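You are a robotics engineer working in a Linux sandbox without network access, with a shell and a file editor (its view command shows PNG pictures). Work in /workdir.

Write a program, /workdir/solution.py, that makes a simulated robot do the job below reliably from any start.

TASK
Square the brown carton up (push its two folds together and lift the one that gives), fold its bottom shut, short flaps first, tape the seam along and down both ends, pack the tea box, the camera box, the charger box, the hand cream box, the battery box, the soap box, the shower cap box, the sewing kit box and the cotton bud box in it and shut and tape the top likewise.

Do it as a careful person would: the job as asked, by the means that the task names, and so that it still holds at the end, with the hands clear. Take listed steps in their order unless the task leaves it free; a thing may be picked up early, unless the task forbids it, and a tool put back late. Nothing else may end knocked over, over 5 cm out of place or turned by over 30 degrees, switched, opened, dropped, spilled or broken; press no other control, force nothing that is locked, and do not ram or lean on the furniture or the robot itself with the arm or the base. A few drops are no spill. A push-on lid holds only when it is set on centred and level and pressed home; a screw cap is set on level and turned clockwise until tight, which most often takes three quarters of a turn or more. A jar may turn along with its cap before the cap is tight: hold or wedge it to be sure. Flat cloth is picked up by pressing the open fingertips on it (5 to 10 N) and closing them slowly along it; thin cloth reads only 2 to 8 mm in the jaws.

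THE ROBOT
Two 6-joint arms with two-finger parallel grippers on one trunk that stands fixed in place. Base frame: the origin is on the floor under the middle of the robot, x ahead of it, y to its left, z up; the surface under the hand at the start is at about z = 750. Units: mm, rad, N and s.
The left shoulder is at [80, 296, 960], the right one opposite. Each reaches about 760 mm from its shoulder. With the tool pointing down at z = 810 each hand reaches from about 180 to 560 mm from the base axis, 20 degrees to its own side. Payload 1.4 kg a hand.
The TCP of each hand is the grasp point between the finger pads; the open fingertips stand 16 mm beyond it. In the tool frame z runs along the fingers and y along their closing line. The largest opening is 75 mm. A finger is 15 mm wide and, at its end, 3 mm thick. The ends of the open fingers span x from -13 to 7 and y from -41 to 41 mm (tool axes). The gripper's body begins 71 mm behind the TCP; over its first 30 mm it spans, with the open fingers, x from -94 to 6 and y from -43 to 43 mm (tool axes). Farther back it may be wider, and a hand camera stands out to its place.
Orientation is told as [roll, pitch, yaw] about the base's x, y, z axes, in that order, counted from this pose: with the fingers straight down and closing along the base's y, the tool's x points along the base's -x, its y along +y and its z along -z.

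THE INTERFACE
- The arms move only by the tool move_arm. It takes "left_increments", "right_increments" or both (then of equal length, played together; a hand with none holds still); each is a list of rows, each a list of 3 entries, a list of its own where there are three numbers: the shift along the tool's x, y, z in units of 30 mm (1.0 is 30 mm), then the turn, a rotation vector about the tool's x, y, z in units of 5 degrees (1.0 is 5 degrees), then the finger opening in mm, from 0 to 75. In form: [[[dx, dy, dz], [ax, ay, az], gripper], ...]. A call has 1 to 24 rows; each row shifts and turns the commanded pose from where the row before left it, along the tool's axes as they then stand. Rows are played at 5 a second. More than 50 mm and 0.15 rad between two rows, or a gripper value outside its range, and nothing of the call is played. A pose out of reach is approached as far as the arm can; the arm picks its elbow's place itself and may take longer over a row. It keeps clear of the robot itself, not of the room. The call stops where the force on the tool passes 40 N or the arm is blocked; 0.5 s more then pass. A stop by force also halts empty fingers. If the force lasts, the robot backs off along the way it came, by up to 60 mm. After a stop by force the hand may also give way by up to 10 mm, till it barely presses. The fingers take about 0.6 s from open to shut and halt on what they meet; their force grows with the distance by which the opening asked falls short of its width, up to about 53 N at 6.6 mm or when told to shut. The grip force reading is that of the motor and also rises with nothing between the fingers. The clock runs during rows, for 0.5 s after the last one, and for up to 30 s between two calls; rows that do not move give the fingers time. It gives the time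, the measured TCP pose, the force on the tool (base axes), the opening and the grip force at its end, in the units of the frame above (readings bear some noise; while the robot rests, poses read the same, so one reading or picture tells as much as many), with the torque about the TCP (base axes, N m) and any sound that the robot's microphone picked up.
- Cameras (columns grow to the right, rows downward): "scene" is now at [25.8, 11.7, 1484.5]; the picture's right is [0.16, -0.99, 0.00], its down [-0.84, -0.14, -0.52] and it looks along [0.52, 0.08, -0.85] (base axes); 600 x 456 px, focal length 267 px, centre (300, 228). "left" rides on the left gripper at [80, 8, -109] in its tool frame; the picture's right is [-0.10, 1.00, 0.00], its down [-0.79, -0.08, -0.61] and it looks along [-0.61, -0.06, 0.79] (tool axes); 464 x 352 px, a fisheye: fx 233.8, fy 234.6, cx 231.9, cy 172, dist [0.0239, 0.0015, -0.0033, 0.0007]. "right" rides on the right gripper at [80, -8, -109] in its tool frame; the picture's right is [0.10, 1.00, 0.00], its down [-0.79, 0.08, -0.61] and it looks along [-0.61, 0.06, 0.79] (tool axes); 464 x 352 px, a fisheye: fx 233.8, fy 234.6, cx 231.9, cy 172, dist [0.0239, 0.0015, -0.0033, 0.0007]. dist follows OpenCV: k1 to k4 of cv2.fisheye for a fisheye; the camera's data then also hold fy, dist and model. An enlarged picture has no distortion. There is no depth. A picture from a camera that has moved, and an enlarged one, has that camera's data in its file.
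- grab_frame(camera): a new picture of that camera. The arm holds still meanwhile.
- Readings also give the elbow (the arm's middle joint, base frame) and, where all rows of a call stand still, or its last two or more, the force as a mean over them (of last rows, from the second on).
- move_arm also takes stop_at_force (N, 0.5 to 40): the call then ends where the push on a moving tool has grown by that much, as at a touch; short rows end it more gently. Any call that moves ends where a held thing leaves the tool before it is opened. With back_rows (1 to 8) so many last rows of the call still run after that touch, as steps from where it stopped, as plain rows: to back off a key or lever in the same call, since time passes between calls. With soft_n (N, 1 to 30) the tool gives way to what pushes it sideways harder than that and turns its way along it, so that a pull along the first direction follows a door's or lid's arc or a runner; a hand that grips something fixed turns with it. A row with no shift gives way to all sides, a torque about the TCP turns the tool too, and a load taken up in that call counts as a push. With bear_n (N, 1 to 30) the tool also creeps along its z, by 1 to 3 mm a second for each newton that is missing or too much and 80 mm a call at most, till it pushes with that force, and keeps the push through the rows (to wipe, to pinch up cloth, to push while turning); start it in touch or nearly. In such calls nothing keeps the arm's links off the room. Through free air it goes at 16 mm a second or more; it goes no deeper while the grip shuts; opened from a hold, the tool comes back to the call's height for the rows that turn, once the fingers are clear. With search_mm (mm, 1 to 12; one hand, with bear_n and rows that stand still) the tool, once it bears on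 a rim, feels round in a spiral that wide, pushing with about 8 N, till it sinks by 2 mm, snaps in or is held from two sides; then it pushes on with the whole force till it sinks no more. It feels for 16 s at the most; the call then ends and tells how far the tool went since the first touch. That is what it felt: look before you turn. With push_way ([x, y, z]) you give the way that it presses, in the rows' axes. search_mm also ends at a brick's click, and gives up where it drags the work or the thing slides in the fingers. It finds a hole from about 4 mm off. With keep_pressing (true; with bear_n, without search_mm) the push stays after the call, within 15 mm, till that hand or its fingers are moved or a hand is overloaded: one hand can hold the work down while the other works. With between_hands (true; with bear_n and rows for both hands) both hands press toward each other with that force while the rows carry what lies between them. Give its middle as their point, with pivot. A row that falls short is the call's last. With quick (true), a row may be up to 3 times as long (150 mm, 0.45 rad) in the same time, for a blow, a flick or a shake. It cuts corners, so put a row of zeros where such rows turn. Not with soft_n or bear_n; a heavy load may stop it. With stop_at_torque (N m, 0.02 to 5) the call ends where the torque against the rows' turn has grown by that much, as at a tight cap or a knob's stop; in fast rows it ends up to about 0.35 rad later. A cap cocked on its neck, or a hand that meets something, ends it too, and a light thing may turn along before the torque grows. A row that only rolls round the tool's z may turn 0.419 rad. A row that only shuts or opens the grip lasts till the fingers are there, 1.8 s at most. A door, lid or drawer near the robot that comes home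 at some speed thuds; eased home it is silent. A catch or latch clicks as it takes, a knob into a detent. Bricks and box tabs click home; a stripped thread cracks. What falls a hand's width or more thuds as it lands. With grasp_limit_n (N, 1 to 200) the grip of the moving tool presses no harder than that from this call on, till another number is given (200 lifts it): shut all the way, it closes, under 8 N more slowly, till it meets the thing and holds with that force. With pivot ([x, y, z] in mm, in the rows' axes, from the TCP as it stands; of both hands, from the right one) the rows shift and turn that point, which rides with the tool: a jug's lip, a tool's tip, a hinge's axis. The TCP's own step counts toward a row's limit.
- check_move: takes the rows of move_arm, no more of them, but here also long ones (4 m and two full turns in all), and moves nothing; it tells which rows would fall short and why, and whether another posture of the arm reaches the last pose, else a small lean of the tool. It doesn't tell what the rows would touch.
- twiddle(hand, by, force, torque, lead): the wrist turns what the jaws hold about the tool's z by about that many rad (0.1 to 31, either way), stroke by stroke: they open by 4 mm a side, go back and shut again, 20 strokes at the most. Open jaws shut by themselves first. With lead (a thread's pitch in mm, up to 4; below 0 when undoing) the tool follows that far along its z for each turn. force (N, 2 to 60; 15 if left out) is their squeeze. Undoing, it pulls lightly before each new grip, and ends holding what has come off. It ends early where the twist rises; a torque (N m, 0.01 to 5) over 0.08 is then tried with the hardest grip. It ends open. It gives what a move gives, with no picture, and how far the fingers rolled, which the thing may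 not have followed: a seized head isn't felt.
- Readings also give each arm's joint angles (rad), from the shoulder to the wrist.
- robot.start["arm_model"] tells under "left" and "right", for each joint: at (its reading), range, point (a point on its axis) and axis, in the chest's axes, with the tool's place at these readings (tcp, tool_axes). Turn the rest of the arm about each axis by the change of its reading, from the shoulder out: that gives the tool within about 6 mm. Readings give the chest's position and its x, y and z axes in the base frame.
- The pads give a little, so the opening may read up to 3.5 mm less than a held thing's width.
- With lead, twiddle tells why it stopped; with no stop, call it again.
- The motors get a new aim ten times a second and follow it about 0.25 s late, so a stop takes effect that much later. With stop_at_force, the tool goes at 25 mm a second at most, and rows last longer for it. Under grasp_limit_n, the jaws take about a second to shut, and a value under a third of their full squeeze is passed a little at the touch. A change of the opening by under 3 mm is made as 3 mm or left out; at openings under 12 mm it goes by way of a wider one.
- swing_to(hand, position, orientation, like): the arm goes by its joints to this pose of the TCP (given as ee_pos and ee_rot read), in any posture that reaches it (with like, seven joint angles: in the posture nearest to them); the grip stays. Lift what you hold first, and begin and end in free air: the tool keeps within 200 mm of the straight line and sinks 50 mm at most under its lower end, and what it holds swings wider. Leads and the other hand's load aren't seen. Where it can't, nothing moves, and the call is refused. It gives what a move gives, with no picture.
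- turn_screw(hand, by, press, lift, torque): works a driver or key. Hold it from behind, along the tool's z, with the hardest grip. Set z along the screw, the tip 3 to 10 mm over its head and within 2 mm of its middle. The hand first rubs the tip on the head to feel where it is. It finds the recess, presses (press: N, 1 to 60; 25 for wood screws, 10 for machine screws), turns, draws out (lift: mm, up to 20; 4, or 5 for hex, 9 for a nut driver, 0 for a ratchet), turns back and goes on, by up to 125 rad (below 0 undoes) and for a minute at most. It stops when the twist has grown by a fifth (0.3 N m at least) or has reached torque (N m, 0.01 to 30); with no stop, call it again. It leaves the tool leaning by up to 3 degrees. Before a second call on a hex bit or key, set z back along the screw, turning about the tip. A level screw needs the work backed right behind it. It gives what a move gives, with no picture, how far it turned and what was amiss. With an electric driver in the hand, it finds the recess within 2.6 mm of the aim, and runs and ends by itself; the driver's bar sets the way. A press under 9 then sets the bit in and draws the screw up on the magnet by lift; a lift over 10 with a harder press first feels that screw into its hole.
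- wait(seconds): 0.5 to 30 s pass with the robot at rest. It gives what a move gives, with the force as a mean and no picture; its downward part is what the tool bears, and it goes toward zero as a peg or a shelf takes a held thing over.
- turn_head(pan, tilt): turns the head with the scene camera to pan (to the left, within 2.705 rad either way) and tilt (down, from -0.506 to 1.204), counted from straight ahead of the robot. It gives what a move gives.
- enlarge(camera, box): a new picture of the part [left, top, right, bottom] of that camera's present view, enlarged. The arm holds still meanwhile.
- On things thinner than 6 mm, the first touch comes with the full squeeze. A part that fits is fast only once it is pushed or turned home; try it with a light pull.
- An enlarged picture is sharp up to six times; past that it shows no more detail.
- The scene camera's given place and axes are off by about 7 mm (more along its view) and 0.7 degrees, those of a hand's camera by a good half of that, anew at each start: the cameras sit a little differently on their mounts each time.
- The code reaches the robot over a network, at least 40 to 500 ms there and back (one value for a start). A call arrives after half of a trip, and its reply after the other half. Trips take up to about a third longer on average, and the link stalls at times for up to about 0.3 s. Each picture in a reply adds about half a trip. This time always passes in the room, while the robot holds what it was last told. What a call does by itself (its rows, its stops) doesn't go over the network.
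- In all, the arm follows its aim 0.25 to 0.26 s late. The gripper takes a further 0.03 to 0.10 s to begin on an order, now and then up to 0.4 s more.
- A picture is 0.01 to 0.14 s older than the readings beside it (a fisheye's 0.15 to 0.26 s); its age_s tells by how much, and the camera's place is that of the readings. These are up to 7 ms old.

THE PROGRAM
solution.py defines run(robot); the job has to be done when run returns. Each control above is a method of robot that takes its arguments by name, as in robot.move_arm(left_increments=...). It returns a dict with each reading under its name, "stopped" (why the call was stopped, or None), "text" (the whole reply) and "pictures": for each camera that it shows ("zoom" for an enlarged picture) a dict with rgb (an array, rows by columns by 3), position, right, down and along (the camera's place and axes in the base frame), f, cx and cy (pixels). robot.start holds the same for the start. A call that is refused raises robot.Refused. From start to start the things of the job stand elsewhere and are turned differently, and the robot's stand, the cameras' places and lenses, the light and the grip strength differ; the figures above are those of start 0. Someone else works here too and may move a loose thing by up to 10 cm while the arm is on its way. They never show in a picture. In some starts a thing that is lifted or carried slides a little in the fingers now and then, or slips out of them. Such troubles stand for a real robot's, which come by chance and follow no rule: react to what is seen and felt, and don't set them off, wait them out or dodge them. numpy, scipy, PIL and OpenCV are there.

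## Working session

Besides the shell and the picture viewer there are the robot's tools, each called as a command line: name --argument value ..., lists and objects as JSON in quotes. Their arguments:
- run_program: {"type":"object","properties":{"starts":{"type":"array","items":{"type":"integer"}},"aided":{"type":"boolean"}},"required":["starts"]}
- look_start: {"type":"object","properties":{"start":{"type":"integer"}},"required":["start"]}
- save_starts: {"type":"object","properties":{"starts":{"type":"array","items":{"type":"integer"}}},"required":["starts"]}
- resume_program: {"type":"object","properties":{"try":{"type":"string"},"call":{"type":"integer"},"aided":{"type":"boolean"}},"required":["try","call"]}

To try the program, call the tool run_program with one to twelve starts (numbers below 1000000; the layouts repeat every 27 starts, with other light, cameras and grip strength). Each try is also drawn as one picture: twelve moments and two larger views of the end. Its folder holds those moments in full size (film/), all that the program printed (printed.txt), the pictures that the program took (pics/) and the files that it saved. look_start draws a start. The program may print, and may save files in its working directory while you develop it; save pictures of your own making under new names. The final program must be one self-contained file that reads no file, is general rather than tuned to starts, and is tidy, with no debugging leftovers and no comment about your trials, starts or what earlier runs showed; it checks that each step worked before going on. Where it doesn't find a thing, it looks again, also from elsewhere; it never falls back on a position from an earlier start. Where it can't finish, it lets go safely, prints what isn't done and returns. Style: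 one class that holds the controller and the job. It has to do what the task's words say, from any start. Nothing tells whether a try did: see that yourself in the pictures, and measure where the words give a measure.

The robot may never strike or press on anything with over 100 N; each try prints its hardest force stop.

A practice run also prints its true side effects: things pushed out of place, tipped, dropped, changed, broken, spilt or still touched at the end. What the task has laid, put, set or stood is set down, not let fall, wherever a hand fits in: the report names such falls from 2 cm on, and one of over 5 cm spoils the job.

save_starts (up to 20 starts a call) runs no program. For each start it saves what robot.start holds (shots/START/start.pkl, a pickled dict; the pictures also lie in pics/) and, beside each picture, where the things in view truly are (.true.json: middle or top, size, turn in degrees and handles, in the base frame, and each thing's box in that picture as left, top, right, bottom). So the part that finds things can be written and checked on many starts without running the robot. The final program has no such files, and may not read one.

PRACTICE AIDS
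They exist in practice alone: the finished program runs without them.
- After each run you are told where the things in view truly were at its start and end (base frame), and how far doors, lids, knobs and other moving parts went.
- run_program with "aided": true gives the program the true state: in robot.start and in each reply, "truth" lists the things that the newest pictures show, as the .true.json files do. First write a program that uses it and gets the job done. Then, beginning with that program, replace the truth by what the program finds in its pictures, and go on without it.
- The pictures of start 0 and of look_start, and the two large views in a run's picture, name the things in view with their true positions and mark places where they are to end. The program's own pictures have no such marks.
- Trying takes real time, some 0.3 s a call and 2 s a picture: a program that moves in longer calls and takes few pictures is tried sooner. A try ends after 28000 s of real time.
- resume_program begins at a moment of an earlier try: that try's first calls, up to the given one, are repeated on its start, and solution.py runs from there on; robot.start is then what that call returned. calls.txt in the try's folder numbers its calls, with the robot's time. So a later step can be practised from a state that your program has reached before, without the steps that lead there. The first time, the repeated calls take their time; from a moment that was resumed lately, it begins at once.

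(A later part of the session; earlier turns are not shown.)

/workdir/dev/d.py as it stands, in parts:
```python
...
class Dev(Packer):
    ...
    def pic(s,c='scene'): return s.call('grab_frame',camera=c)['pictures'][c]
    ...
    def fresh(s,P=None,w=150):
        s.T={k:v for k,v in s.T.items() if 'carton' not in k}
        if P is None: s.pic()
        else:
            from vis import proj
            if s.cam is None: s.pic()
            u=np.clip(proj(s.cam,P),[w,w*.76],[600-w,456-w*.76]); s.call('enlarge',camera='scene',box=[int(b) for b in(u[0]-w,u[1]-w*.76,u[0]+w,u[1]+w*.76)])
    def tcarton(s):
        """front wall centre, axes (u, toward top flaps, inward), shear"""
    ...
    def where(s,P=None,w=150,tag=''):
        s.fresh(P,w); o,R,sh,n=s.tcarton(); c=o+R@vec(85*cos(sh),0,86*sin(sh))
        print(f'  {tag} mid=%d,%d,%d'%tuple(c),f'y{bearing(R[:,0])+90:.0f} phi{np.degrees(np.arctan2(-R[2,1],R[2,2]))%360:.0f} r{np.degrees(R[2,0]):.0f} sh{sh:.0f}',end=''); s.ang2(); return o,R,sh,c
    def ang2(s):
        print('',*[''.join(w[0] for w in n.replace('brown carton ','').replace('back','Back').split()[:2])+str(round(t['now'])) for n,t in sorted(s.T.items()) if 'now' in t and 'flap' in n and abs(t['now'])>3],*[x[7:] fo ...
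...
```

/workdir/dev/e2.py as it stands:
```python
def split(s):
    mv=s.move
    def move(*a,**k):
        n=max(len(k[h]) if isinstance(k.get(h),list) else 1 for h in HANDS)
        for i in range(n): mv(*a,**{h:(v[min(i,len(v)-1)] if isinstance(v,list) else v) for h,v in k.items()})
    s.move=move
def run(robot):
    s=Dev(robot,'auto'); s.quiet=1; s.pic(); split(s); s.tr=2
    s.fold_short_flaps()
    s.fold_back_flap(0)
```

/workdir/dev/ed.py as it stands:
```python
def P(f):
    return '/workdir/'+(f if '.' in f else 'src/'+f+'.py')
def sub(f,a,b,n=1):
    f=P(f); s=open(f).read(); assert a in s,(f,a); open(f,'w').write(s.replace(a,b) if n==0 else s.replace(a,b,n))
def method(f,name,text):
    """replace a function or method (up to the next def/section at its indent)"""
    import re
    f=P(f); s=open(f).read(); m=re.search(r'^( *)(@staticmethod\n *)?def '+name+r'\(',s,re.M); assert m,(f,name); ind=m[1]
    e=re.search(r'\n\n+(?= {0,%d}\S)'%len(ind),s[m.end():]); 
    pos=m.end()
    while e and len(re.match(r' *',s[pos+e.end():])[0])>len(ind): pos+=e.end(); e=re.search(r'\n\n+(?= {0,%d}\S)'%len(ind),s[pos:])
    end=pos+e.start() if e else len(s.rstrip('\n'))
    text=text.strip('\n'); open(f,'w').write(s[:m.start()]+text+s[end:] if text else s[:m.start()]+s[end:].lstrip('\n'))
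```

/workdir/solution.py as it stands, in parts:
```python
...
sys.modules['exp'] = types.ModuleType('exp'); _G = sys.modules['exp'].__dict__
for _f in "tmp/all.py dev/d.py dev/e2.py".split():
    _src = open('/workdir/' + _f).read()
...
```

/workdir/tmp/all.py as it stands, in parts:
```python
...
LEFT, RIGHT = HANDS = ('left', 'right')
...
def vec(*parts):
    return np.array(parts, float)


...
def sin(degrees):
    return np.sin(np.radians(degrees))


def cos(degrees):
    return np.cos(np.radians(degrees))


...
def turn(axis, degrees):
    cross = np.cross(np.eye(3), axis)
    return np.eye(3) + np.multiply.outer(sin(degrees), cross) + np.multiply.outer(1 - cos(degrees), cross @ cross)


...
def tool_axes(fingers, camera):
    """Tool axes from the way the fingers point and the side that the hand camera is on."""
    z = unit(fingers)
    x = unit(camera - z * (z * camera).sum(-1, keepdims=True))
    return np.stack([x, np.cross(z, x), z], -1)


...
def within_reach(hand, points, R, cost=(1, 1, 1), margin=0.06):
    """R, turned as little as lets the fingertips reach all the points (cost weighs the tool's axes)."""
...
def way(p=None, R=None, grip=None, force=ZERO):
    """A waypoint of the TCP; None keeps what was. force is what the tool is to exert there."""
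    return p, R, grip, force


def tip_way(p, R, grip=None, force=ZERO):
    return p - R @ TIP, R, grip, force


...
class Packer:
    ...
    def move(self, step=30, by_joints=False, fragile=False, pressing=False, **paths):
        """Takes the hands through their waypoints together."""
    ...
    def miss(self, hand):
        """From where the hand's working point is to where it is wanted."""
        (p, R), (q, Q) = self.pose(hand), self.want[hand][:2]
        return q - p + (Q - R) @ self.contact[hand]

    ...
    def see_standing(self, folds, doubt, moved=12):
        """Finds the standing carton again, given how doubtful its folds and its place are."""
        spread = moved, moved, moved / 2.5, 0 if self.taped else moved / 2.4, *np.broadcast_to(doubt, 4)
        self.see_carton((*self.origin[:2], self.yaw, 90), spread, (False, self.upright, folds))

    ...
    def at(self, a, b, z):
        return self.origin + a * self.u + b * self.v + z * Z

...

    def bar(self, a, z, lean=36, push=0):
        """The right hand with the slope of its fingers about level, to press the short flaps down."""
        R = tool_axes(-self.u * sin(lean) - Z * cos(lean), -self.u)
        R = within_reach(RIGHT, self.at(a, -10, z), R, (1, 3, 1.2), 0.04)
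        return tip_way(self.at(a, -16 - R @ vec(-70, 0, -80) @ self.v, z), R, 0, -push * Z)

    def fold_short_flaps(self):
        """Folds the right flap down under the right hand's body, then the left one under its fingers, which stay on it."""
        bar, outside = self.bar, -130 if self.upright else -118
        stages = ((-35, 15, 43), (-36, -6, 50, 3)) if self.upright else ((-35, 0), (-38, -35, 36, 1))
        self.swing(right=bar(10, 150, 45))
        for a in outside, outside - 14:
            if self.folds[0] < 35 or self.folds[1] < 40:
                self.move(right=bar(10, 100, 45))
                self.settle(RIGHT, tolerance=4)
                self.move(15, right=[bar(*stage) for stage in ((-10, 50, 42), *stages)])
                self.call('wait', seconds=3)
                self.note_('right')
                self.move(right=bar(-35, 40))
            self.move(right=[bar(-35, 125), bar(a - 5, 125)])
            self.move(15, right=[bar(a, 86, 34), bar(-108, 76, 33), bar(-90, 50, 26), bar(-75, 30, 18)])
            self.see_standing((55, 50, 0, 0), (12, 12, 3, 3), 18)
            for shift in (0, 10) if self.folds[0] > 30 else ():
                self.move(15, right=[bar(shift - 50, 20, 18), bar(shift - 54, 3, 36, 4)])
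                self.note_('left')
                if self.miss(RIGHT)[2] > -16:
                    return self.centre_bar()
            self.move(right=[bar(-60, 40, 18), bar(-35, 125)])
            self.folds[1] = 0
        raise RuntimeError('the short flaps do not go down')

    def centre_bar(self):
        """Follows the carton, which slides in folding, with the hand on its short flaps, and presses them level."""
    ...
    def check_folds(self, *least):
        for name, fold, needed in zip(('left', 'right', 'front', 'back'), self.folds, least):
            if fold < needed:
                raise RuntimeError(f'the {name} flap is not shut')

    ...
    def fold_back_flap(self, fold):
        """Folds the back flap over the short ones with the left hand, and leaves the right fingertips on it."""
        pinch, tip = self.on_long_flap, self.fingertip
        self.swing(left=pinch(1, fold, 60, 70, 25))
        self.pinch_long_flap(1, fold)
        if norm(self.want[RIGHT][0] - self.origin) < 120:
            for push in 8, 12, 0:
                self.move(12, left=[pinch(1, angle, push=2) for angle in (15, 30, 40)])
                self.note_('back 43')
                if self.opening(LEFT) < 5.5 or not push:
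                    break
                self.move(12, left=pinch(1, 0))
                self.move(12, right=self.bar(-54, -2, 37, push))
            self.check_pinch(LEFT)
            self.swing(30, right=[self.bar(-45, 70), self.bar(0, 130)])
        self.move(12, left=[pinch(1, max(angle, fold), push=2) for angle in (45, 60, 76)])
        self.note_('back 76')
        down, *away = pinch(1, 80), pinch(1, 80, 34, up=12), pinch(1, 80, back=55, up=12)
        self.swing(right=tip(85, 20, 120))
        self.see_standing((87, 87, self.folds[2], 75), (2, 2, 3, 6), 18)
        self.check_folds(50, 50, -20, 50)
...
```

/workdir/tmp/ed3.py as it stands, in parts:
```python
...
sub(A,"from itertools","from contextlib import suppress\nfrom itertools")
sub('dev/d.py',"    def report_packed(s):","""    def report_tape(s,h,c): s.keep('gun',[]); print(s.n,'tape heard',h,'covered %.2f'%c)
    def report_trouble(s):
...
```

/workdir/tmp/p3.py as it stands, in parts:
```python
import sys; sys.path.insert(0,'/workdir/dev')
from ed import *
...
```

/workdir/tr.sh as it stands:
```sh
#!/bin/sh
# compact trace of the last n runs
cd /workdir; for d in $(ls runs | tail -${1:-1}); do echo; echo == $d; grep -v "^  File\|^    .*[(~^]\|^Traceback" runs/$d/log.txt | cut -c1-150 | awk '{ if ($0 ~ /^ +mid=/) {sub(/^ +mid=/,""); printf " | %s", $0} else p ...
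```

resume_program --try "127_start26" --call 289 --aided true

```text
start 26: the program ran to its end; ended at 507 s after 75 calls; force stops 0; side effects: post carton left bottom is still touched; post carton right bottom is still touched; picture: runs/129_start26/film.png
truly, at the start (base frame, mm): tea box middle [594.0, 316.0, 773.0], turned -145.0 degrees; brown carton inside top [448.0, -106.0, 838.0], turned -85.0 degrees; camera box middle [490.0, 210.0, 772.0], turned -94.0 degrees; charger box middle [465.0, 292.0, 767.0], turned -3.0 degrees; hand cream box middle [517.0, 127.0, 768.0], turned 164.0 degrees; battery box middle [672.0, 154.0, 764.0], turned -59.0 degrees; soap box middle [418.0, 131.0, 762.0], turned 0.0 degrees; shower cap box middle [706.0, -89.0, 762.0], turned -38.0 degrees; sewing kit box middle [613.0, 62.0, 760.0], turned -128.0 degrees; cotton bud box middle [713.0, -225.0, 761.0], turned 88.0 degrees; brown carton left bottom flap middle [400.0, -75.0, 759.0], turned to 0.0 degrees (shut 90.0, open 0.0); brown carton front bottom flap middle [399.0, -111.0, 752.0], turned to 0.0 degrees (shut 90.0, open 0.0); brown carton left wall middle [490.0, -67.0, 759.0], turned to 2.0 degrees (shut 90.0, open 0.0); brown carton back bottom flap middle [414.0, -280.0, 762.0], turned to 0.0 degrees (shut 90.0, open 0.0); brown carton back wall middle [508.0, -272.0, 762.0], turned to 178.0 degrees (shut 90.0, open 0.0); brown carton left top flap middle [579.0, -59.0, 759.0], turned to 0.0 degrees (shut 90.0, open 0.0)
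truly, at the end (base frame, mm): brown carton middle [413.0, -255.0, 886.0], turned -73.0 degrees; tea box middle [594.0, 316.0, 773.0], turned -145.0 degrees; brown carton inside top [496.0, -229.0, 931.0], turned -73.0 degrees; camera box middle [515.0, 388.0, 772.0], turned -169.0 degrees; charger box middle [465.0, 292.0, 767.0], turned -3.0 degrees; hand cream box middle [423.0, 377.0, 768.0], turned -172.0 degrees; battery box middle [651.0, 213.0, 764.0], turned -94.0 degrees; soap box middle [393.0, 231.0, 762.0], turned -26.0 degrees; shower cap box middle [394.0, 314.0, 762.0], turned 2.0 degrees; sewing kit box middle [543.0, 231.0, 760.0], turned 161.0 degrees; cotton bud box middle [575.0, 166.0, 761.0], turned -179.0 degrees; brown carton left bottom flap middle [472.0, -157.0, 933.0], turned to 90.9 degrees (shut 90.0, open 0.0); brown carton left wall middle [461.0, -115.0, 886.0], turned to 88.1 degrees (shut 90.0, open 0.0); brown carton front bottom flap middle [412.0, -255.0, 980.0], turned to -1.5 degrees (shut 90.0, open 0.0); brown carton back bottom flap middle [581.0, -209.0, 980.0], turned to -1.0 degrees (shut 90.0, open 0.0); brown carton back wall middle [580.0, -209.0, 886.0], turned to 91.9 degrees (shut 90.0, open 0.0)
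truly, parts that move: brown carton left bottom flap turns from 90 (shut) to 0 (open) degrees: 0 at the start, 0 to 90.9 on the way, 90.9 at the end; brown carton front bottom flap turns from 90 (shut) to 0 (open) degrees: 0 at the start, -1.5 to 0 on the way, -1.5 at the end; brown carton left wall turns from 90 (shut) to 0 (open) degrees: 2 at the start, 2 to 88.1 on the way, 88.1 at the end; brown carton back bottom flap turns from 90 (shut) to 0 (open) degrees: 0 at the start, -3.9 to 0 on the way, -1 at the end; brown carton back wall turns from 90 (shut) to 0 (open) degrees: 178 at the start, 91.9 to 178 on the way, 91.9 at the end; brown carton left top flap turns from 90 (shut) to 0 (open) degrees: 0 at the start, 0 to 0 on the way, 0 at the end; brown carton right bottom flap turns from 90 (shut) to 0 (open) degrees: 21.7 at the start, 21.7 to 70.2 on the way, 63.7 at the end; brown carton right wall turns from 90 (shut) to 0 (open) degrees: 83.9 at the start, 83.9 to 83.9 on the way, 83.9 at the end
72, in fold_back_flap
  File "tmp/all.py", line 1270, in check_pinch
RuntimeError: the left hand does not hold its flap
```

```bash
cd /workdir && ./tr.sh 1 | tail -n +17; cat src/e_boxes.py src/f_pack.py
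```

```text
318 carton 465 -112 20 88 49 50 -1 -1 S q=0.85 err=[9. 1.] 1.0 sh1 lb52 rb64
319 move R -56,-12,32 e-6,4,12 F-2,1,5 o0 | 462,-131,886 y19 sh87 lb58
321 move R -57,-11,7 e-3,5,4 F-2,-1,6 o0 | 464,-140,886 y19 sh87 lb77
323 carton 472 -138 19 87 85 85 -2 3 S q=0.85 err=[7. 2.] 0.3 sh-0 lb77
324 move R -81,-12,15 e-1,4,3 F-4,-5,3 o0 | 465,-144,886 y19 sh88 lb77
326 move R -56,-12,14 e-2,4,2 F-4,-5,2 o0 | 474,-168,886 y20 sh88 lb77
328 carton 482 -166 20 88 75 85 -3 -2 S q=0.87 err=[7. 2.] 0.1 sh-0 lb77
329 move R -86,-11,14 e-1,5,2 F-4,-5,3 o0 | 474,-168,886 y20 sh88 lb77
331 move R -55,-7,11 e-1,1,-1 F3,7,4 o0 | 484,-196,886 y17 sh88 lb80
333 carton 491 -194 17 88 77 85 -3 -1 S q=0.90 err=[7. 2.] 0.1 sh-0 lb80
334 move R -80,-12,13 e3,4,1 F0,-3,3 o0 | 485,-200,886 y18 sh88 lb78
336 move R -55,-7,10 e-1,1,-2 F-1,3,3 o0 | 492,-224,886 y15 sh88 lb80
338 move R -53,-11,0 e1,5,2 F-3,-6,4 o0 | 493,-226,886 y15 sh88 lb85
340 move L -152,84,84 e1,0,-1 F0,1,3 o60 | 493,-226,886 y15 sh88 lb85
342 move L -126,84,59 e2,0,-2 F-2,0,2 o60 | 493,-226,886 y15 sh88 lb85
344 move L -81,83,63 e1,-1,1 F-3,-3,1 o60 | 493,-226,886 y15 sh88 lb85
346 move L -79,83,64 e3,-1,2 F-3,-2,0 o0 | 493,-226,886 y15 sh88 lb85
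348 move L -126,82,55 e1,-2,-5 F5,5,-1 o60 | 493,-226,886 y15 sh88 lb85
350 move L -128,83,56 e-1,-1,-4 F1,0,-2 o60 | 493,-226,886 y15 sh88 lb85
352 move L -128,84,60 e0,0,-1 F-1,-2,-4 o60 | 493,-226,886 y15 sh88 lb85
354 move L -72,88,71 e0,4,9 F-4,-3,1 o60 | 493,-226,886 y15 sh88 lb85
TEXT 356 the right forearm leant on something, up to 5 N
356 move L -74,97,74 e-2,13,11 F-3,-2,0 o2 | 494,-227,886 y17 sh88 lb85
STOP 358 stopped in row 3 (left hand): the held thing left the tool
TEXT 358 the right forearm leant on something, up to 5 N
359 move L -87,70,41 e-5,1,-20 F1,1,-1 o0 | 495,-232,886 y17 sh88 lb91
361 move L -86,56,37 e-3,1,-18 F5,4,0 o0 | 495,-232,886 y17 sh88 lb91
363 move L -87,48,30 e-5,1,-19 F6,5,-2 o0 | 495,-232,886 y17 sh88 lb91
RuntimeError: the left hand does not hold its flap
    # ---------------------------------------------------------------- choosing grasps

    def obstacles(self, name):
        return {other: block for other, block in {**self.boxes, **self.fixtures}.items() if other != name}

    def awkwardness(self, hand, name, p, R, opening):
        """A cost for each of many poses by reach and clearance, and the thing that is nearest to the hand."""
        margin = np.minimum(inverse(hand, p, R)[1], inverse(hand, p + LIFT * Z, R)[1])
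        cost = 100 * np.maximum(0.15 - margin, 0) + 1000 * (margin < 0.03)
        nearest, within = np.full(len(p), '', object), margin >= 0.03
        p, R = p[within], R[within]
        points = p[:, None] + np.concatenate(hand_parts(opening)) @ R.transpose(0, 2, 1)
        camera, obstacles = points[:, -8:], self.obstacles(name)
        gaps = np.array([gap(block, points).min(1) for block in obstacles.values()])
        room = np.minimum(gap(self.fixtures['wall'], points).min(1),
                          gap(self.fixtures['lever'], np.linspace(arm_base(hand), p - R @ WRIST, 12)).min(0) - 45)
        cost[within] += (2 * np.maximum(14 - gaps.min(0), 0) + 3 * np.maximum(TABLE + 12 - camera[..., 2].min(1), 0)
                         + 5 * np.maximum(((190, 882) - points[..., ::2]).min(2).max(1), 0) + 8 * np.maximum(15 - room, 0))
        nearest[within] = np.array(list(obstacles))[gaps.argmin(0)]
        return cost, nearest

    def grasp_poses(self, name, across, options):
        """Tool poses across one of a box's sides for rows of (flip, skew, pitch, offset, depth)."""
        box, (flip, skew, pitch, offset, depth) = self.boxes[name], options.T
        along = box.yaw + 90 * (1 - across) + flip
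        R = tool_axes(heading(along + skew) * cos(pitch)[:, None] - np.outer(sin(pitch), Z), -heading(along + skew))
        tip = box.centre + np.outer(box.half[2] - depth + 6 * cos(pitch), Z) + heading(along) * (8 * cos(pitch) + offset)[:, None]
        return tip - R @ TIP, R

    def best_of(self, hand, name, across, options, dislike):
        (p, R), width = self.grasp_poses(name, across, options), 2 * self.boxes[name].half[across]
        opening = min(75, width + 22)
        cost, nearest = self.awkwardness(hand, name, p, R, opening)
        best = np.argmin(cost + dislike)
        return Grasp((cost + dislike)[best], hand, name, p[best], R[best], opening, width, nearest[best])

    def best_grasp(self, hand, name):
        half, grasps = self.boxes[name].half, []
        flip, skew, pitch, off, raised = grid((0, 180), (-16, -8, 0, 8, 16), (95, 85, 75, 66, 58, 52, 46, 42),
                                              (0, 0.4, 0.8), (0, 6)).T
        for across in (0, 1):
            options = np.c_[flip, skew, pitch, off * (6 - half[1 - across]), min(26, 2 * half[2] - 4) - raised]
            dislike = (0.1 * np.abs(pitch - 78) + 0.4 * np.abs(skew) + 10 * off ** 2 + 0.6 * raised
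                       + 1.2 * np.maximum(2 * half[across] / cos(skew) + 15 * np.abs(sin(skew)) - 54, 0))
            grasps.append(self.best_of(hand, name, across, options, dislike))
        return min(grasps)

    def best_pull(self, hand, name):
        """For a box too far to grasp: the upper finger's pad on its top, the lower finger before it."""
        box = self.boxes[name]
        pitch, swing, roll, off, aside = grid((36, 40, 44, 48, 52, 56), (-14, 0, 14), (-90, 90), np.arange(0, 29, 3),
                                              np.arange(-16, 17, 4)).T
        azimuth = bearing(box.centre - arm_base(hand)) + swing
        R = tool_axes(heading(azimuth) * cos(pitch)[:, None] - np.outer(sin(pitch), Z), -Z) @ turn(Z, roll)
        tip = box.centre + box.half[2] * Z - heading(azimuth) * off[:, None] + heading(azimuth + 90) * aside[:, None]
        opening = np.minimum((2 * box.half[2] - 4) / cos(pitch) - 3, 60)
        down = -R[..., 1] * np.sign(R[:, 2:, 1]) * opening[:, None]
        inset = (box.half - np.abs((tip - box.centre) @ turn(Z, box.yaw)))[:, :2].min(1)
        room = np.minimum(gap(box, tip + down + 5 * R[..., 0]), gap(box, tip + down - 5 * R[..., 0]))
        cost = 12 + 2 * np.maximum(box.half[2] + 3 - inset, 0) + 3 * np.maximum(4 - room, 0) + 0.2 * np.abs(aside)
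        p, good = tip + down / 2 - R @ TIP, np.argsort(cost + 1000 * (inverse(hand, tip - R @ TIP, R)[1] < 0.03))[:300]
        extra, nearest = self.awkwardness(hand, name, p[good], R[good], 40)
        best = np.argmin(cost[good] + extra)
        i = good[best]
        return Grasp(cost[i] + extra[best], hand, name, p[i], R[i], opening[i], 0, nearest[best])

    def best_place(self, grasp, spots, dislike, need=6):
        """Which of the spots to set a grasped box on: the cost, the box's centre and the turn that it gets.

        need is the most that it costs if the box is awkward to take from there for packing."""
        def cost_of(p, R):
            return self.awkwardness(grasp.hand, grasp.name, centre + Q @ (p - box.centre), Q @ R, grasp.opening)[0]

        box, others = self.boxes[grasp.name], self.obstacles(grasp.name).values()
        crowding = np.maximum(box.half[:2].min() + 30 - np.min([gap(block, spots + 15 * Z) for block in others], 0), 0)
        index, swing = grid(np.argsort(dislike + crowding)[:150], np.arange(-60, 61, 15)).T
        index = index.astype(int)
        centre = spots[index] + box.half[2] * Z
        angle = bearing((centre - arm_base(grasp.hand)).T) + swing - bearing(grasp.R[:, 2] - grasp.R[:, 0])
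        Q = turn(Z, angle)
        outline = centre[:, None] + (grid((-1, 0, 1), (-1, 0, 1), (-0.2,)) * box.half) @ turn(Z, -box.yaw - angle)
        room = np.min([gap(block, outline).min(1) for block in others], 0)
        cost = cost_of(grasp.p, grasp.R) + 1.2 * np.maximum(30 - room, 0) + 1000 * (room < 5) + 0.04 * np.abs(swing) + dislike[index]
        if grasp.hand == LEFT:
            poses = self.grasp_poses(grasp.name, *self.packing_options(grasp.name, 3))
            cost += np.minimum(np.minimum(*map(cost_of, *poses)), need)
        best = cost.argmin()
        return cost[best], centre[best], angle[best]

    # ---------------------------------------------------------------- clearing the work area

    def stowed(self, centre, margin=0):
        """Whether a box there is clear of the carton's work area and easy for the left hand to reach."""
        return ((centre[..., 1] > self.lane + 205 + margin + 3 * (centre[..., 2] - TABLE))
                & (gap(OPEN_CARTON, centre) > 58 + margin) & (norm((centre - arm_base(LEFT))[..., :2]) < 635 - margin))

    def free_spots(self, name):
        """Places to stow a box on, and how much each is in the way of the work or of reaching other boxes."""
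        spots = grid(np.arange(290, 680, 16), np.arange(self.lane + 247, 620, 16), (TABLE,))
        spots = spots[self.stowed(spots + self.boxes[name].half[2] * Z, 13) & (gap(self.table, spots) < -48)
                      & (gap(self.fixtures['wall'], spots) > 75)]
        dislike = 0.1 * np.maximum(self.lane + 290 - spots[:, 1], 0) - 0.012 * norm(spots - vec(430, 100, TABLE))
        for other, box in self.boxes.items():
            out = box.centre - arm_base(LEFT)
            if other != name and not self.stowed(box.centre) and box.centre[1] > -20 and norm(out[:2]) > 620:
                lane = Block(box.centre - 120 * heading(bearing(out)), bearing(out), vec(120, 35, 100))
                dislike += np.clip(45 - gap(lane, spots), 0, 40)
        return spots, dislike

    def relay_spots(self):
        """Places on the flat carton where the left hand can take a box over, and how far they are for it."""
        spots = np.array([self.at(a, b, 12) for a, b in grid(range(-75, 60, 20), range(-90, 91, 20))])
        return spots, 0.08 * np.abs(norm((spots - arm_base(LEFT))[:, :2]) - 520)

    def next_clearing(self):
        """The easiest next move toward having all boxes stowed; None when they are."""
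        options = []
        for name, box in self.boxes.items():
            if not self.stowed(box.centre):
                for hand in HANDS if box.centre[2] - box.half[2] < TABLE + 6 else (LEFT,):
                    grasp = self.best_grasp(hand, name)
                    options.append(grasp._replace(cost=grasp.cost + 6 * (hand == RIGHT)))
                    if 640 < norm((box.centre - arm_base(hand))[:2]) < 770:
                        options.append(self.best_pull(hand, name))
        options = [grasp._replace(cost=grasp.cost + 12 * self.tried[grasp.hand, grasp.name, grasp.width]) for grasp in options]
        best = min(options, default=None)
        if best and best.cost > 30 and best.nearest in self.boxes and self.stowed(self.boxes[best.nearest].centre):
            blocker = self.best_grasp(LEFT, best.nearest)
            return min(best, blocker._replace(cost=blocker.cost + 25 * self.tried[LEFT, blocker.name, blocker.width]))
        return best

    # ---------------------------------------------------------------- moving boxes

    def limit_grip(self, hand, newtons):
        self.call('move_arm', grasp_limit_n=newtons, **{hand + '_increments': [[[0, 0, 0], [0, 0, 0], self.want[hand][2]]]})

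    def aim(self, grasp):
        """Looks at a box from above the grasp. Gives the grasp corrected, or None if the box is elsewhere."""
        hand, box = grasp.hand, self.boxes[grasp.name]
        p, R = self.want[hand][:2]
        vantage = grasp.p + LIFT * Z - 45 * grasp.R[:, 2] * (1, 1, 0)
        height = 950 if 'carton' in self.fixtures else 875
        self.swing(**{hand: [loose_way(hand, np.r_[p[:2], max(p[2], height)], R),
                             loose_way(hand, np.r_[vantage[:2], height], grasp.R, grasp.opening)]})
        self.move(**{hand: loose_way(hand, vantage, grasp.R)})
        view = self.look(hand)
        seen, score = max((fit_box(view, box._replace(yaw=box.yaw + quarter), (7, 7, 4, 4), 18)
                           for quarter in (0, 90)[:1 + (grasp.name == 'tea')]), key=lambda match: match[1])
        seen = seen._replace(centre=view.position + RANGE * (seen.centre - view.position))
        self.report(grasp, box, seen, score)
        needed = max((0.75 if grasp.name in PALE else 0.95) - 0.1 * self.unseen[grasp.name], 0.5)
        if score < needed or abs(seen.centre[2] - box.centre[2]) > 13:
            self.unseen[grasp.name] += 1
            self.boxes[grasp.name], score = self.spot_box(view, grasp.name)
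            if score < 0.9 or norm(self.boxes[grasp.name].centre - box.centre) < 10:
                self.boxes[grasp.name] = box
                self.find_again(grasp.name)
            return None
        self.unseen[grasp.name] = 0
        self.boxes[grasp.name] = seen._replace(centre=np.r_[seen.centre[:2], box.centre[2]])
        if norm(seen.centre - box.centre) > 22 or abs(seen.yaw - box.yaw) > 12:
            return None
        Q = turn(Z, seen.yaw - box.yaw)
        return grasp._replace(p=seen.centre + Q @ (grasp.p - box.centre), R=Q @ grasp.R)

    def find_again(self, *needed):
        """Takes the hands out of the way and looks for all boxes that are still on the table."""
        self.rise(height=950 if 'carton' in self.fixtures else 865)
        self.find_boxes(*needed)
        if 'flat' in self.fixtures:
            self.see_flat(self.flat.centre, 25)
            for name, box in self.boxes.items():
                ray, raised = self.head.position - box.centre, 12 * (gap(self.flat, box.centre * (1, 1, 0) + TABLE * Z) < 0)
                self.boxes[name] = box._replace(centre=box.centre + ray / ray[2] * (TABLE + raised + box.half[2] - box.centre[2]))

    def holds(self, grasp):
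        return abs(self.opening(grasp.hand) - grasp.width + 1) < 6

    def lost(self, grasp):
        """Whether a carried box has slipped out; it is then looked for."""
        if self.holds(grasp):
            return False
        self.forget(grasp.hand)
        self.move(**{grasp.hand: way(grip=grasp.opening)})
        self.find_again(grasp.name)
        return True

    def lower(self, hand, p, *heights):
        """Takes a hand straight down to a place, by way of heights above it where it is trimmed."""
        for height in heights:
            self.move(15, **{hand: way(p + height * Z)})
            self.retrim(hand)
        self.move(10, **{hand: way(p)})

    def pick(self, grasp):
        """Grasps a box and lifts it. Gives the grasp as it was made, or None."""
        hand = grasp.hand
        self.move(**{hand: way(grasp.p + 52 * Z, grasp.R)})
        self.settle(hand, tolerance=4)
        self.lower(hand, grasp.p, 40, 30)
        self.brief(hand)
        if 4 < -self.miss(hand)[2] < 12:
            self.retrim(hand)
            self.move(**{hand: way()})
        if -self.miss(hand)[2] < 7:
            self.move(**{hand: way(grip=0)})
            self.brief(hand)
            made = grasp._replace(p=self.pose(hand)[0])
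            if self.holds(grasp):
                self.move(15, **{hand: way(grasp.p + LIFT * Z)})
                if self.holds(grasp):
                    self.taken[hand] = made.p, made.R
                    return made
        return self.move(**{hand: [way(grip=75), way(grasp.p + LIFT * Z)]})

    def put(self, grasp, centre, angle):
        """Carries a box low over the table and sets it down."""
        hand, box = grasp.hand, self.boxes[grasp.name]
        base, Q = arm_base(hand), turn(Z, wrap(angle))
        a, b = grasp.p - base, centre + Q @ (grasp.p - box.centre) - base
        path = []
        for share in np.linspace(0, 1, 5)[1:]:
            radius, azimuth = ((1 - share) * vec(norm(a[:2]), bearing(a)) + share * vec(norm(b[:2]), bearing(b)))
            path.append(way(base + radius * heading(azimuth) + (max(a[2], b[2]) + LIFT) * Z, turn(Z, share * wrap(angle)) @ grasp.R))
        outline = np.concatenate([p + np.concatenate(hand_parts(75)) @ R.T for p, R, _, _ in path[:-1]])
        if 'carton' in self.fixtures and gap(self.fixtures['carton'], outline).min() < 10:
            path = [loose_way(hand, p + 130 * Z, R) for p, R, _, _ in [self.want[hand], *path]] + path[-1:]
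        self.move(25, **{hand: path})
        if self.lost(grasp):
            return
        self.lower(hand, base + b - 3 * Z, 30, 15)
        self.brief(hand)
        self.forget(hand)
        self.move(**{hand: [way(grip=grasp.opening), way(base + b + LIFT * Z)]})
        self.boxes[grasp.name] = Block(centre, box.yaw + angle, box.half)

    def pull(self, grasp):
        """Draws a box nearer under a finger's pad."""
        hand, box = grasp.hand, self.boxes[grasp.name]
        out = (box.centre - arm_base(hand)) * (1, 1, 0)
        shift = -unit(out) * np.clip(norm(out) - 650, 35, 70)
        self.move(**{hand: way(grasp.p + 38 * Z, grasp.R)})
        self.settle(hand)
        self.move(8, pressing=True, **{hand: [way(grasp.p), way(force=-4 * Z), way(grasp.p + shift, force=1.5 * unit(shift) - 4 * Z),
                                              way(), way(grasp.p + 1.2 * shift + LIFT * Z)]})
        self.find_again(grasp.name)

    def shift_box(self, grasp, *places):
        """One try at pulling a box nearer or at setting it on the best of the places."""
        self.tried[grasp.hand, grasp.name, grasp.width] += 1
        grasp = self.aim(grasp)
        if grasp and not grasp.width:
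            self.pull(grasp)
        elif grasp:
            cost, centre, angle = self.best_place(grasp, *places)
            if cost > 500:
                raise RuntimeError(f'there is no room for the {grasp.name} box')
            grasp = self.pick(grasp)
            if grasp:
                self.put(grasp, centre, angle)

    def clear_work_area(self):
        """Stows all boxes on the left; the right hand passes those that only it can reach by way of the flat carton."""
        last = LEFT
        for hand in HANDS:
            self.limit_grip(hand, 12)
        for _ in range(45):
            grasp = self.next_clearing()
            if grasp is None:
                return self.rise(last, height=865)
            if grasp.cost > 500:
                raise RuntimeError(f'the {grasp.name} box is out of reach')
            if grasp.hand != last:
                self.rise(last, height=865)
                last = grasp.hand
            self.shift_box(grasp, *(self.free_spots(grasp.name) if last == LEFT else self.relay_spots()))
        raise RuntimeError('the boxes cannot be cleared away')

    # ---------------------------------------------------------------- packing

    @staticmethod
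    def packing_hold(name):
        """The hand's pitch and its offset on the box that keep it clear of the carton's ends."""
        return (80, -9) if SLOTS[name][0] > 0 else (91, 11)

    def packing_options(self, name, *flatter):
        """The side across which a box is taken for packing, and the ways to do so."""
        half, (pitch, offset) = self.boxes[name].half, self.packing_hold(name)
        return half[:2].argmin(), grid((0, 180), (0,), pitch - vec(*flatter), (offset,), (min(20 if SLOTS[name][1] > 0 else 17, 2 * half[2] - 4),))

    def packing_grasp(self, name):
        across, options = self.packing_options(name, 0, 4, 8)
        return self.best_of(LEFT, name, across, options, 1.5 * (options[0, 2] - options[:, 2]))

    def way_in(self, grasp, aside=0):
        """The path of a grasped box between the long flaps down to its slot, where it leans away from the wall."""
        box, (a, b) = self.boxes[grasp.name], SLOTS[grasp.name]
        level = turn(Z, self.yaw - 90 - bearing(grasp.R[:, 2] - grasp.R[:, 0]))
        tilt = self.packing_hold(grasp.name)[0] - np.degrees(np.arctan2(-grasp.R[2, 2], -grasp.R[2, 0]))
        lean = turn(self.u, 14 if b > 0 else -11) @ turn(self.v, tilt)
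        edge = np.sign(b) * grasp.width / 2 * self.v
        floor = FLOOR + self.stacks[a, b] + box.half.max() * abs(sin(tilt)) - self.origin[2]
        R = lean @ level @ grasp.R
        tip = self.at(a, b + aside * np.sign(b), floor) - edge + lean @ (level @ (grasp.p - box.centre) + box.half[2] * Z + edge) + R @ TIP
        a, b = (tip - self.origin) @ np.c_[self.u, self.v]
        points = self.at(-170, 0, 135), self.at(a - 50, 0.3 * b, 85), self.at(a - 4, 0.7 * b, 30), tip + 22 * Z - 0.08 * b * self.v
        return [tip_way(point, within_reach(LEFT, point, R, (2, 1, 3), 0.03)) for point in points] + [tip_way(tip, R)]

    def way_to_pack(self, name):
        """The cheaper of packing a box as it lies and of first setting it elsewhere.

        Gives the cost, the grasp, the places to choose from if any, and where it is taken for packing."""
        direct = self.packing_grasp(name)
        plan = direct.cost + 2 * max(direct.cost - 18, 0) + 10 * self.tried[name], direct, None, direct.p
        if plan[0] < 20:
            return plan
        grasp, (spots, dislike) = self.best_grasp(LEFT, name), self.free_spots(name)
        places = spots, dislike + np.maximum(norm((spots - arm_base(LEFT))[:, :2]) - 530, 0), 400
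        cost, centre, _ = self.best_place(grasp, *places)
        cost += 20 + grasp.cost + 10 * self.tried[LEFT, name, grasp.width]
        return plan if plan[0] < cost else (cost, grasp, places, centre)

    def next_packing(self, name):
        """The grasp for the next move toward packing a box, with the places for it unless it goes into the carton."""
        best = self.way_to_pack(name)[:3]
        for other, box in self.boxes.items():
            grasp = self.best_grasp(LEFT, other)
            effort = 22 + grasp.cost + 15 * self.tried[LEFT, other, grasp.width]
            if other != name and effort < best[0]:
                self.boxes[other] = box._replace(centre=ZERO)
                cost, _, _, needed = self.way_to_pack(name)
                self.boxes[other] = box
                if effort + cost < best[0]:
                    spots, dislike = self.free_spots(other)
                    places = spots, dislike + sum(0.6 * np.maximum(125 - norm(spots - p), 0) for p in (needed, self.boxes[name].centre))
                    best = min(best, (effort + cost + self.best_place(grasp, *places)[0], grasp, places), key=lambda plan: plan[0])
        if best[0] > 500:
            raise RuntimeError(f'cannot get at the {name} box')
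        return best[1:]

    def see_open(self):
        self.see_standing(self.folds, 3)
        self.fixtures['carton'] = OPEN_CARTON._replace(centre=self.at(-25, 0, TABLE - self.origin[2]), yaw=self.yaw)

    def put_in(self, grasp):
        """Sets a lifted box in its slot, or a little beside it if it does not go down there."""
        self.see_open()
        (p, R), path = self.want[LEFT][:2], self.way_in(grasp)
        self.swing(30, left=[loose_way(LEFT, np.r_[(p + 0.2 * (path[0][0] - p))[:2], 980], R), path[0]])
        if self.lost(grasp):
            return
        self.move(20, left=path[1])
        for aside in 0, -7, 7, -14:
            path = self.way_in(grasp, aside)
            self.move(20, left=path[2])
            self.settle(LEFT, tolerance=4)
            self.move(12, left=path[3])
            if norm(self.miss(LEFT)) < 10:
                self.retrim(LEFT)
            self.move(8, left=path[4])
            self.brief()
            if -self.miss(LEFT)[2] < 13:
                break
        else:
            raise RuntimeError(f'the {grasp.name} box does not go down in the carton')
        self.forget(LEFT)
        self.stacks[SLOTS[grasp.name]] += 2 * self.boxes.pop(grasp.name).half[2]
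        self.move(left=way(grip=grasp.width + 8))
        self.move(15, left=path[3:1:-1])
        self.move(left=path[1::-1])
        self.swing(left=loose_way(LEFT, vec(390, 270, 985), R))
        self.report_packed()

    def pack(self):
        self.limit_grip(LEFT, 12)
        self.find_again()
        self.see_open()
        for name in list(self.boxes):
            self.tried.clear()
            for _ in range(10):
                grasp, places = self.next_packing(name)
                if places:
                    self.shift_box(grasp, *places)
                elif grasp := self.aim(grasp):
                    self.tried[name] += 1
                    if grasp := self.pick(grasp):
                        self.put_in(grasp)
                if name not in self.boxes:
                    break
            else:
                raise RuntimeError(f'cannot pack the {name} box')
        self.limit_grip(LEFT, 200)
        self.park()
        self.see_open()
```

```bash
cd /workdir && cat > tmp/p4.py <<'E'
import sys; sys.path.insert(0,'/workdir/dev')
from ed import *
J='d_job'
method(J,'centre_bar','')
method(J,'bar','''    def bar(self, a, z, lean=36, push=0):
        """The right hand with the slope of its fingers about level, to press the short flaps down."""
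        R = turn(self.u, 7) @ tool_axes(-self.u * sin(lean) - Z * cos(lean), -self.u)
        R = within_reach(RIGHT, self.at(a, -10, z), R, (1, 3, 1.2), 0.04)
        return tip_way(self.at(a, -14 - R @ vec(-70, 0, -80) @ self.v, z), R, 0, -push * Z)
''')
sub(J,'''            self.move(15, right=[bar(a, 86, 34), bar(-108, 76, 33), bar(-90, 50, 26), bar(-75, 30, 18)])
            self.see_standing((55, 50, 0, 0), (12, 12, 3, 3), 18)
''','''            self.move(15, right=[bar(a, 86, 34), bar(-108, 76, 33), bar(-90, 50, 26), bar(-75, 30, 18, 2), bar(-70, 10, 10, 4)])
            self.see_standing((72, 60, 0, 0), (12, 12, 3, 3), 18)
''')
sub(J,'''                self.move(15, right=[bar(shift - 50, 20, 18), bar(shift - 54, 3, 36, 4)])
''','''                self.move(15, right=[bar(shift - 54, 10, 10, 3), bar(shift - 54, 10, 28, 4), bar(shift - 54, -4, 36, 6)])
''')
sub(J,'''                if self.miss(RIGHT)[2] > -16:
                    return self.centre_bar()
''','''                if self.miss(RIGHT)[2] > -18:
                    self.see_standing((88, 88, 0, 0), 4, 16)
                    return self.check_folds(60, 60, -20, -20)
''')
sub(J,"self.move(12, right=self.bar(-54, -2, 37, push))","self.move(12, right=way(force=-push * Z))")
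sub(J,"for push in 8, 12, 0:","for push in 10, 14, 0:")
E
python3 tmp/p4.py; python3 - <<'E'
import sys; sys.path.insert(0,'/workdir/dev')
from ed import *
sub('dev/d.py',"        s.fresh(P,w); o,R,sh,n=s.tcarton();","        s.fresh(P,w)\n        if getattr(s,'rc',0): s.pic('right')\n        o,R,sh,n=s.tcarton();")
sub('dev/e2.py',"s.tr=2","s.tr=2; s.rc=1")
E
cat src/*.py > tmp/all.py
```

```text
(no output)
```

resume_program --try "127_start26" --call 289 --aided true

```text
start 26: the program ran to its end; ended at 506 s after 103 calls; force stops 0; side effects: post carton left bottom is still touched; post carton back bottom is still touched; post carton right bottom is still touched; picture: runs/130_start26/film.png
truly, at the start (base frame, mm): tea box middle [594.0, 316.0, 773.0], turned -145.0 degrees; brown carton inside top [448.0, -106.0, 838.0], turned -85.0 degrees; camera box middle [490.0, 210.0, 772.0], turned -94.0 degrees; charger box middle [465.0, 292.0, 767.0], turned -3.0 degrees; hand cream box middle [517.0, 127.0, 768.0], turned 164.0 degrees; battery box middle [672.0, 154.0, 764.0], turned -59.0 degrees; soap box middle [418.0, 131.0, 762.0], turned 0.0 degrees; shower cap box middle [706.0, -89.0, 762.0], turned -38.0 degrees; sewing kit box middle [613.0, 62.0, 760.0], turned -128.0 degrees; cotton bud box middle [713.0, -225.0, 761.0], turned 88.0 degrees; brown carton left bottom flap middle [400.0, -75.0, 759.0], turned to 0.0 degrees (shut 90.0, open 0.0); brown carton front bottom flap middle [399.0, -111.0, 752.0], turned to 0.0 degrees (shut 90.0, open 0.0); brown carton left wall middle [490.0, -67.0, 759.0], turned to 2.0 degrees (shut 90.0, open 0.0); brown carton back bottom flap middle [414.0, -280.0, 762.0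], turned to 0.0 degrees (shut 90.0, open 0.0); brown carton back wall middle [508.0, -272.0, 762.0], turned to 178.0 degrees (shut 90.0, open 0.0); brown carton left top flap middle [579.0, -59.0, 759.0], turned to 0.0 degrees (shut 90.0, open 0.0)
truly, at the end (base frame, mm): brown carton middle [394.0, -231.0, 883.0], turned -64.0 degrees; tea box middle [594.0, 316.0, 773.0], turned -145.0 degrees; camera box middle [515.0, 388.0, 772.0], turned -169.0 degrees; charger box middle [465.0, 292.0, 767.0], turned -3.0 degrees; hand cream box middle [423.0, 377.0, 768.0], turned -172.0 degrees; battery box middle [651.0, 213.0, 764.0], turned -94.0 degrees; soap box middle [393.0, 231.0, 762.0], turned -26.0 degrees; shower cap box middle [394.0, 314.0, 762.0], turned 2.0 degrees; sewing kit box middle [543.0, 231.0, 760.0], turned 161.0 degrees; cotton bud box middle [575.0, 166.0, 761.0], turned -179.0 degrees; brown carton left bottom flap middle [435.0, -114.0, 911.0], turned to 118.1 degrees (shut 90.0, open 0.0); brown carton left wall middle [417.0, -80.0, 885.0], turned to 92.5 degrees (shut 90.0, open 0.0); brown carton back bottom flap middle [536.0, -153.0, 979.0], turned to 14.1 degrees (shut 90.0, open 0.0); brown carton back wall middle [547.0, -148.0, 886.0], turned to 87.4 degrees (shut 90.0, open 0.0); brown carton front bottom flap middle [391.0, -232.0, 977.0], turned to -1.4 degrees (shut 90.0, open 0.0); brown carton left top flap middle [418.0, -78.0, 795.0], turned to -1.4 degrees (shut 90.0, open 0.0)
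truly, parts that move: brown carton left bottom flap turns from 90 (shut) to 0 (open) degrees: 0 at the start, 0 to 118.1 on the way, 118.1 at the end; brown carton front bottom flap turns from 90 (shut) to 0 (open) degrees: 0 at the start, -1.5 to 0 on the way, -1.4 at the end; brown carton left wall turns from 90 (shut) to 0 (open) degrees: 2 at the start, 2 to 92.5 on the way, 92.5 at the end; brown carton back bottom flap turns from 90 (shut) to 0 (open) degrees: 0 at the start, -1.8 to 14.1 on the way, 14.1 at the end; brown carton back wall turns from 90 (shut) to 0 (open) degrees: 178 at the start, 87.4 to 178 on the way, 87.4 at the end; brown carton left top flap turns from 90 (shut) to 0 (open) degrees: 0 at the start, -1.4 to 0 on the way, -1.4 at the end; brown carton right bottom flap turns from 90 (shut) to 0 (open) degrees: 21.7 at the start, 21.7 to 70.6 on the way, 67.7 at the end; brown carton right wall turns from 90 (shut) to 0 (open) degrees: 83.9 at the start, 83.9 to 83.9 on the way, 83.9 at the end
62, in fold_back_flap
  File "tmp/all.py", line 1270, in check_pinch
RuntimeError: the left hand does not hold its flap
```

resume_program --try "127_start24" --call 561 --aided true

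```text
start 24: the program ran to its end; ended at 1031 s after 110 calls; force stops 0; side effects: post carton front top is still touched; picture: runs/131_start24/film.png
truly, at the start (base frame, mm): tea box middle [413.0, 332.0, 773.0], turned 5.0 degrees; brown carton inside top [393.0, 41.0, 838.0], turned -93.0 degrees; camera box middle [359.0, 435.0, 772.0], turned 169.0 degrees; charger box middle [443.0, 225.0, 767.0], turned -83.0 degrees; hand cream box middle [557.0, 316.0, 768.0], turned -51.0 degrees; battery box middle [664.0, 123.0, 764.0], turned 40.0 degrees; soap box middle [354.0, 220.0, 762.0], turned -152.0 degrees; shower cap box middle [543.0, 217.0, 762.0], turned -125.0 degrees; sewing kit box middle [630.0, 225.0, 760.0], turned -39.0 degrees; cotton bud box middle [670.0, 32.0, 761.0], turned 120.0 degrees; brown carton back bottom flap middle [336.0, -126.0, 762.0], turned to 0.0 degrees (shut 90.0, open 0.0); brown carton front bottom flap middle [344.0, 44.0, 752.0], turned to 0.0 degrees (shut 90.0, open 0.0); brown carton left bottom flap middle [350.0, 79.0, 759.0], turned to 0.0 degrees (shut 90.0, open 0.0); brown carton back wall middle [430.0, -130.0, 762.0], turned to 178.0 degrees (shut 90.0, open 0.0); brown carton left wall middle [440.0, 74.0, 759.0], turned to 2.0 degrees (shut 90.0, open 0.0); brown carton back top flap middle [524.0, -135.0, 762.0], turned to 0.0 degrees (shut 90.0, open 0.0)
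truly, at the end (base frame, mm): brown carton middle [602.0, -134.0, 802.0], turned -80.0 degrees; tea box middle [532.0, -98.0, 780.0], turned -80.0 degrees; brown carton inside top [517.0, -149.0, 758.0], turned -80.0 degrees; camera box middle [558.0, -184.0, 779.0], turned 102.0 degrees; charger box middle [488.0, -203.0, 774.0], turned -80.0 degrees; hand cream box middle [465.0, -113.0, 775.0], turned -77.0 degrees; battery box middle [536.0, -100.0, 817.0], turned -81.0 degrees; soap box middle [469.0, -117.0, 805.0], turned 101.0 degrees; shower cap box middle [559.0, -187.0, 814.0], turned 99.0 degrees; sewing kit box middle [484.0, -199.0, 801.0], turned -81.0 degrees; cotton bud box middle [486.0, -202.0, 822.0], turned 100.0 degrees; brown carton right top flap middle [529.0, -229.0, 849.0], turned to 89.9 degrees (shut 90.0, open 0.0); brown carton left wall middle [497.0, -31.0, 802.0], turned to 88.3 degrees (shut 90.0, open 0.0); brown carton right wall middle [537.0, -272.0, 802.0], turned to 88.3 degrees (shut 90.0, open 0.0); brown carton left top flap middle [505.0, -74.0, 849.0], turned to 89.9 degrees (shut 90.0, open 0.0); brown carton front top flap middle [560.0, -142.0, 853.0], turned to 90.2 degrees (shut 90.0, open 0.0)
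truly, parts that move: brown carton back bottom flap turns from 90 (shut) to 0 (open) degrees: 0 at the start, -1.5 to 90.3 on the way, 90 at the end; brown carton front bottom flap turns from 90 (shut) to 0 (open) degrees: 0 at the start, -3.9 to 90.3 on the way, 90 at the end; brown carton left bottom flap turns from 90 (shut) to 0 (open) degrees: 0 at the start, -2.7 to 90 on the way, 89.7 at the end; brown carton back wall turns from 90 (shut) to 0 (open) degrees: 178 at the start, 58.6 to 178 on the way, 91.9 at the end; brown carton left wall turns from 90 (shut) to 0 (open) degrees: 2 at the start, 2 to 121.4 on the way, 88.3 at the end; brown carton back top flap turns from 90 (shut) to 0 (open) degrees: 0 at the start, -8.3 to 4.1 on the way, -5.6 at the end; brown carton left top flap turns from 90 (shut) to 0 (open) degrees: 0 at the start, -39.1 to 89.9 on the way, 89.9 at the end; brown carton front top flap turns from 90 (shut) to 0 (open) degrees: 0 at the start, -1.3 to 90.2 on the way, 90.2 at the end
```

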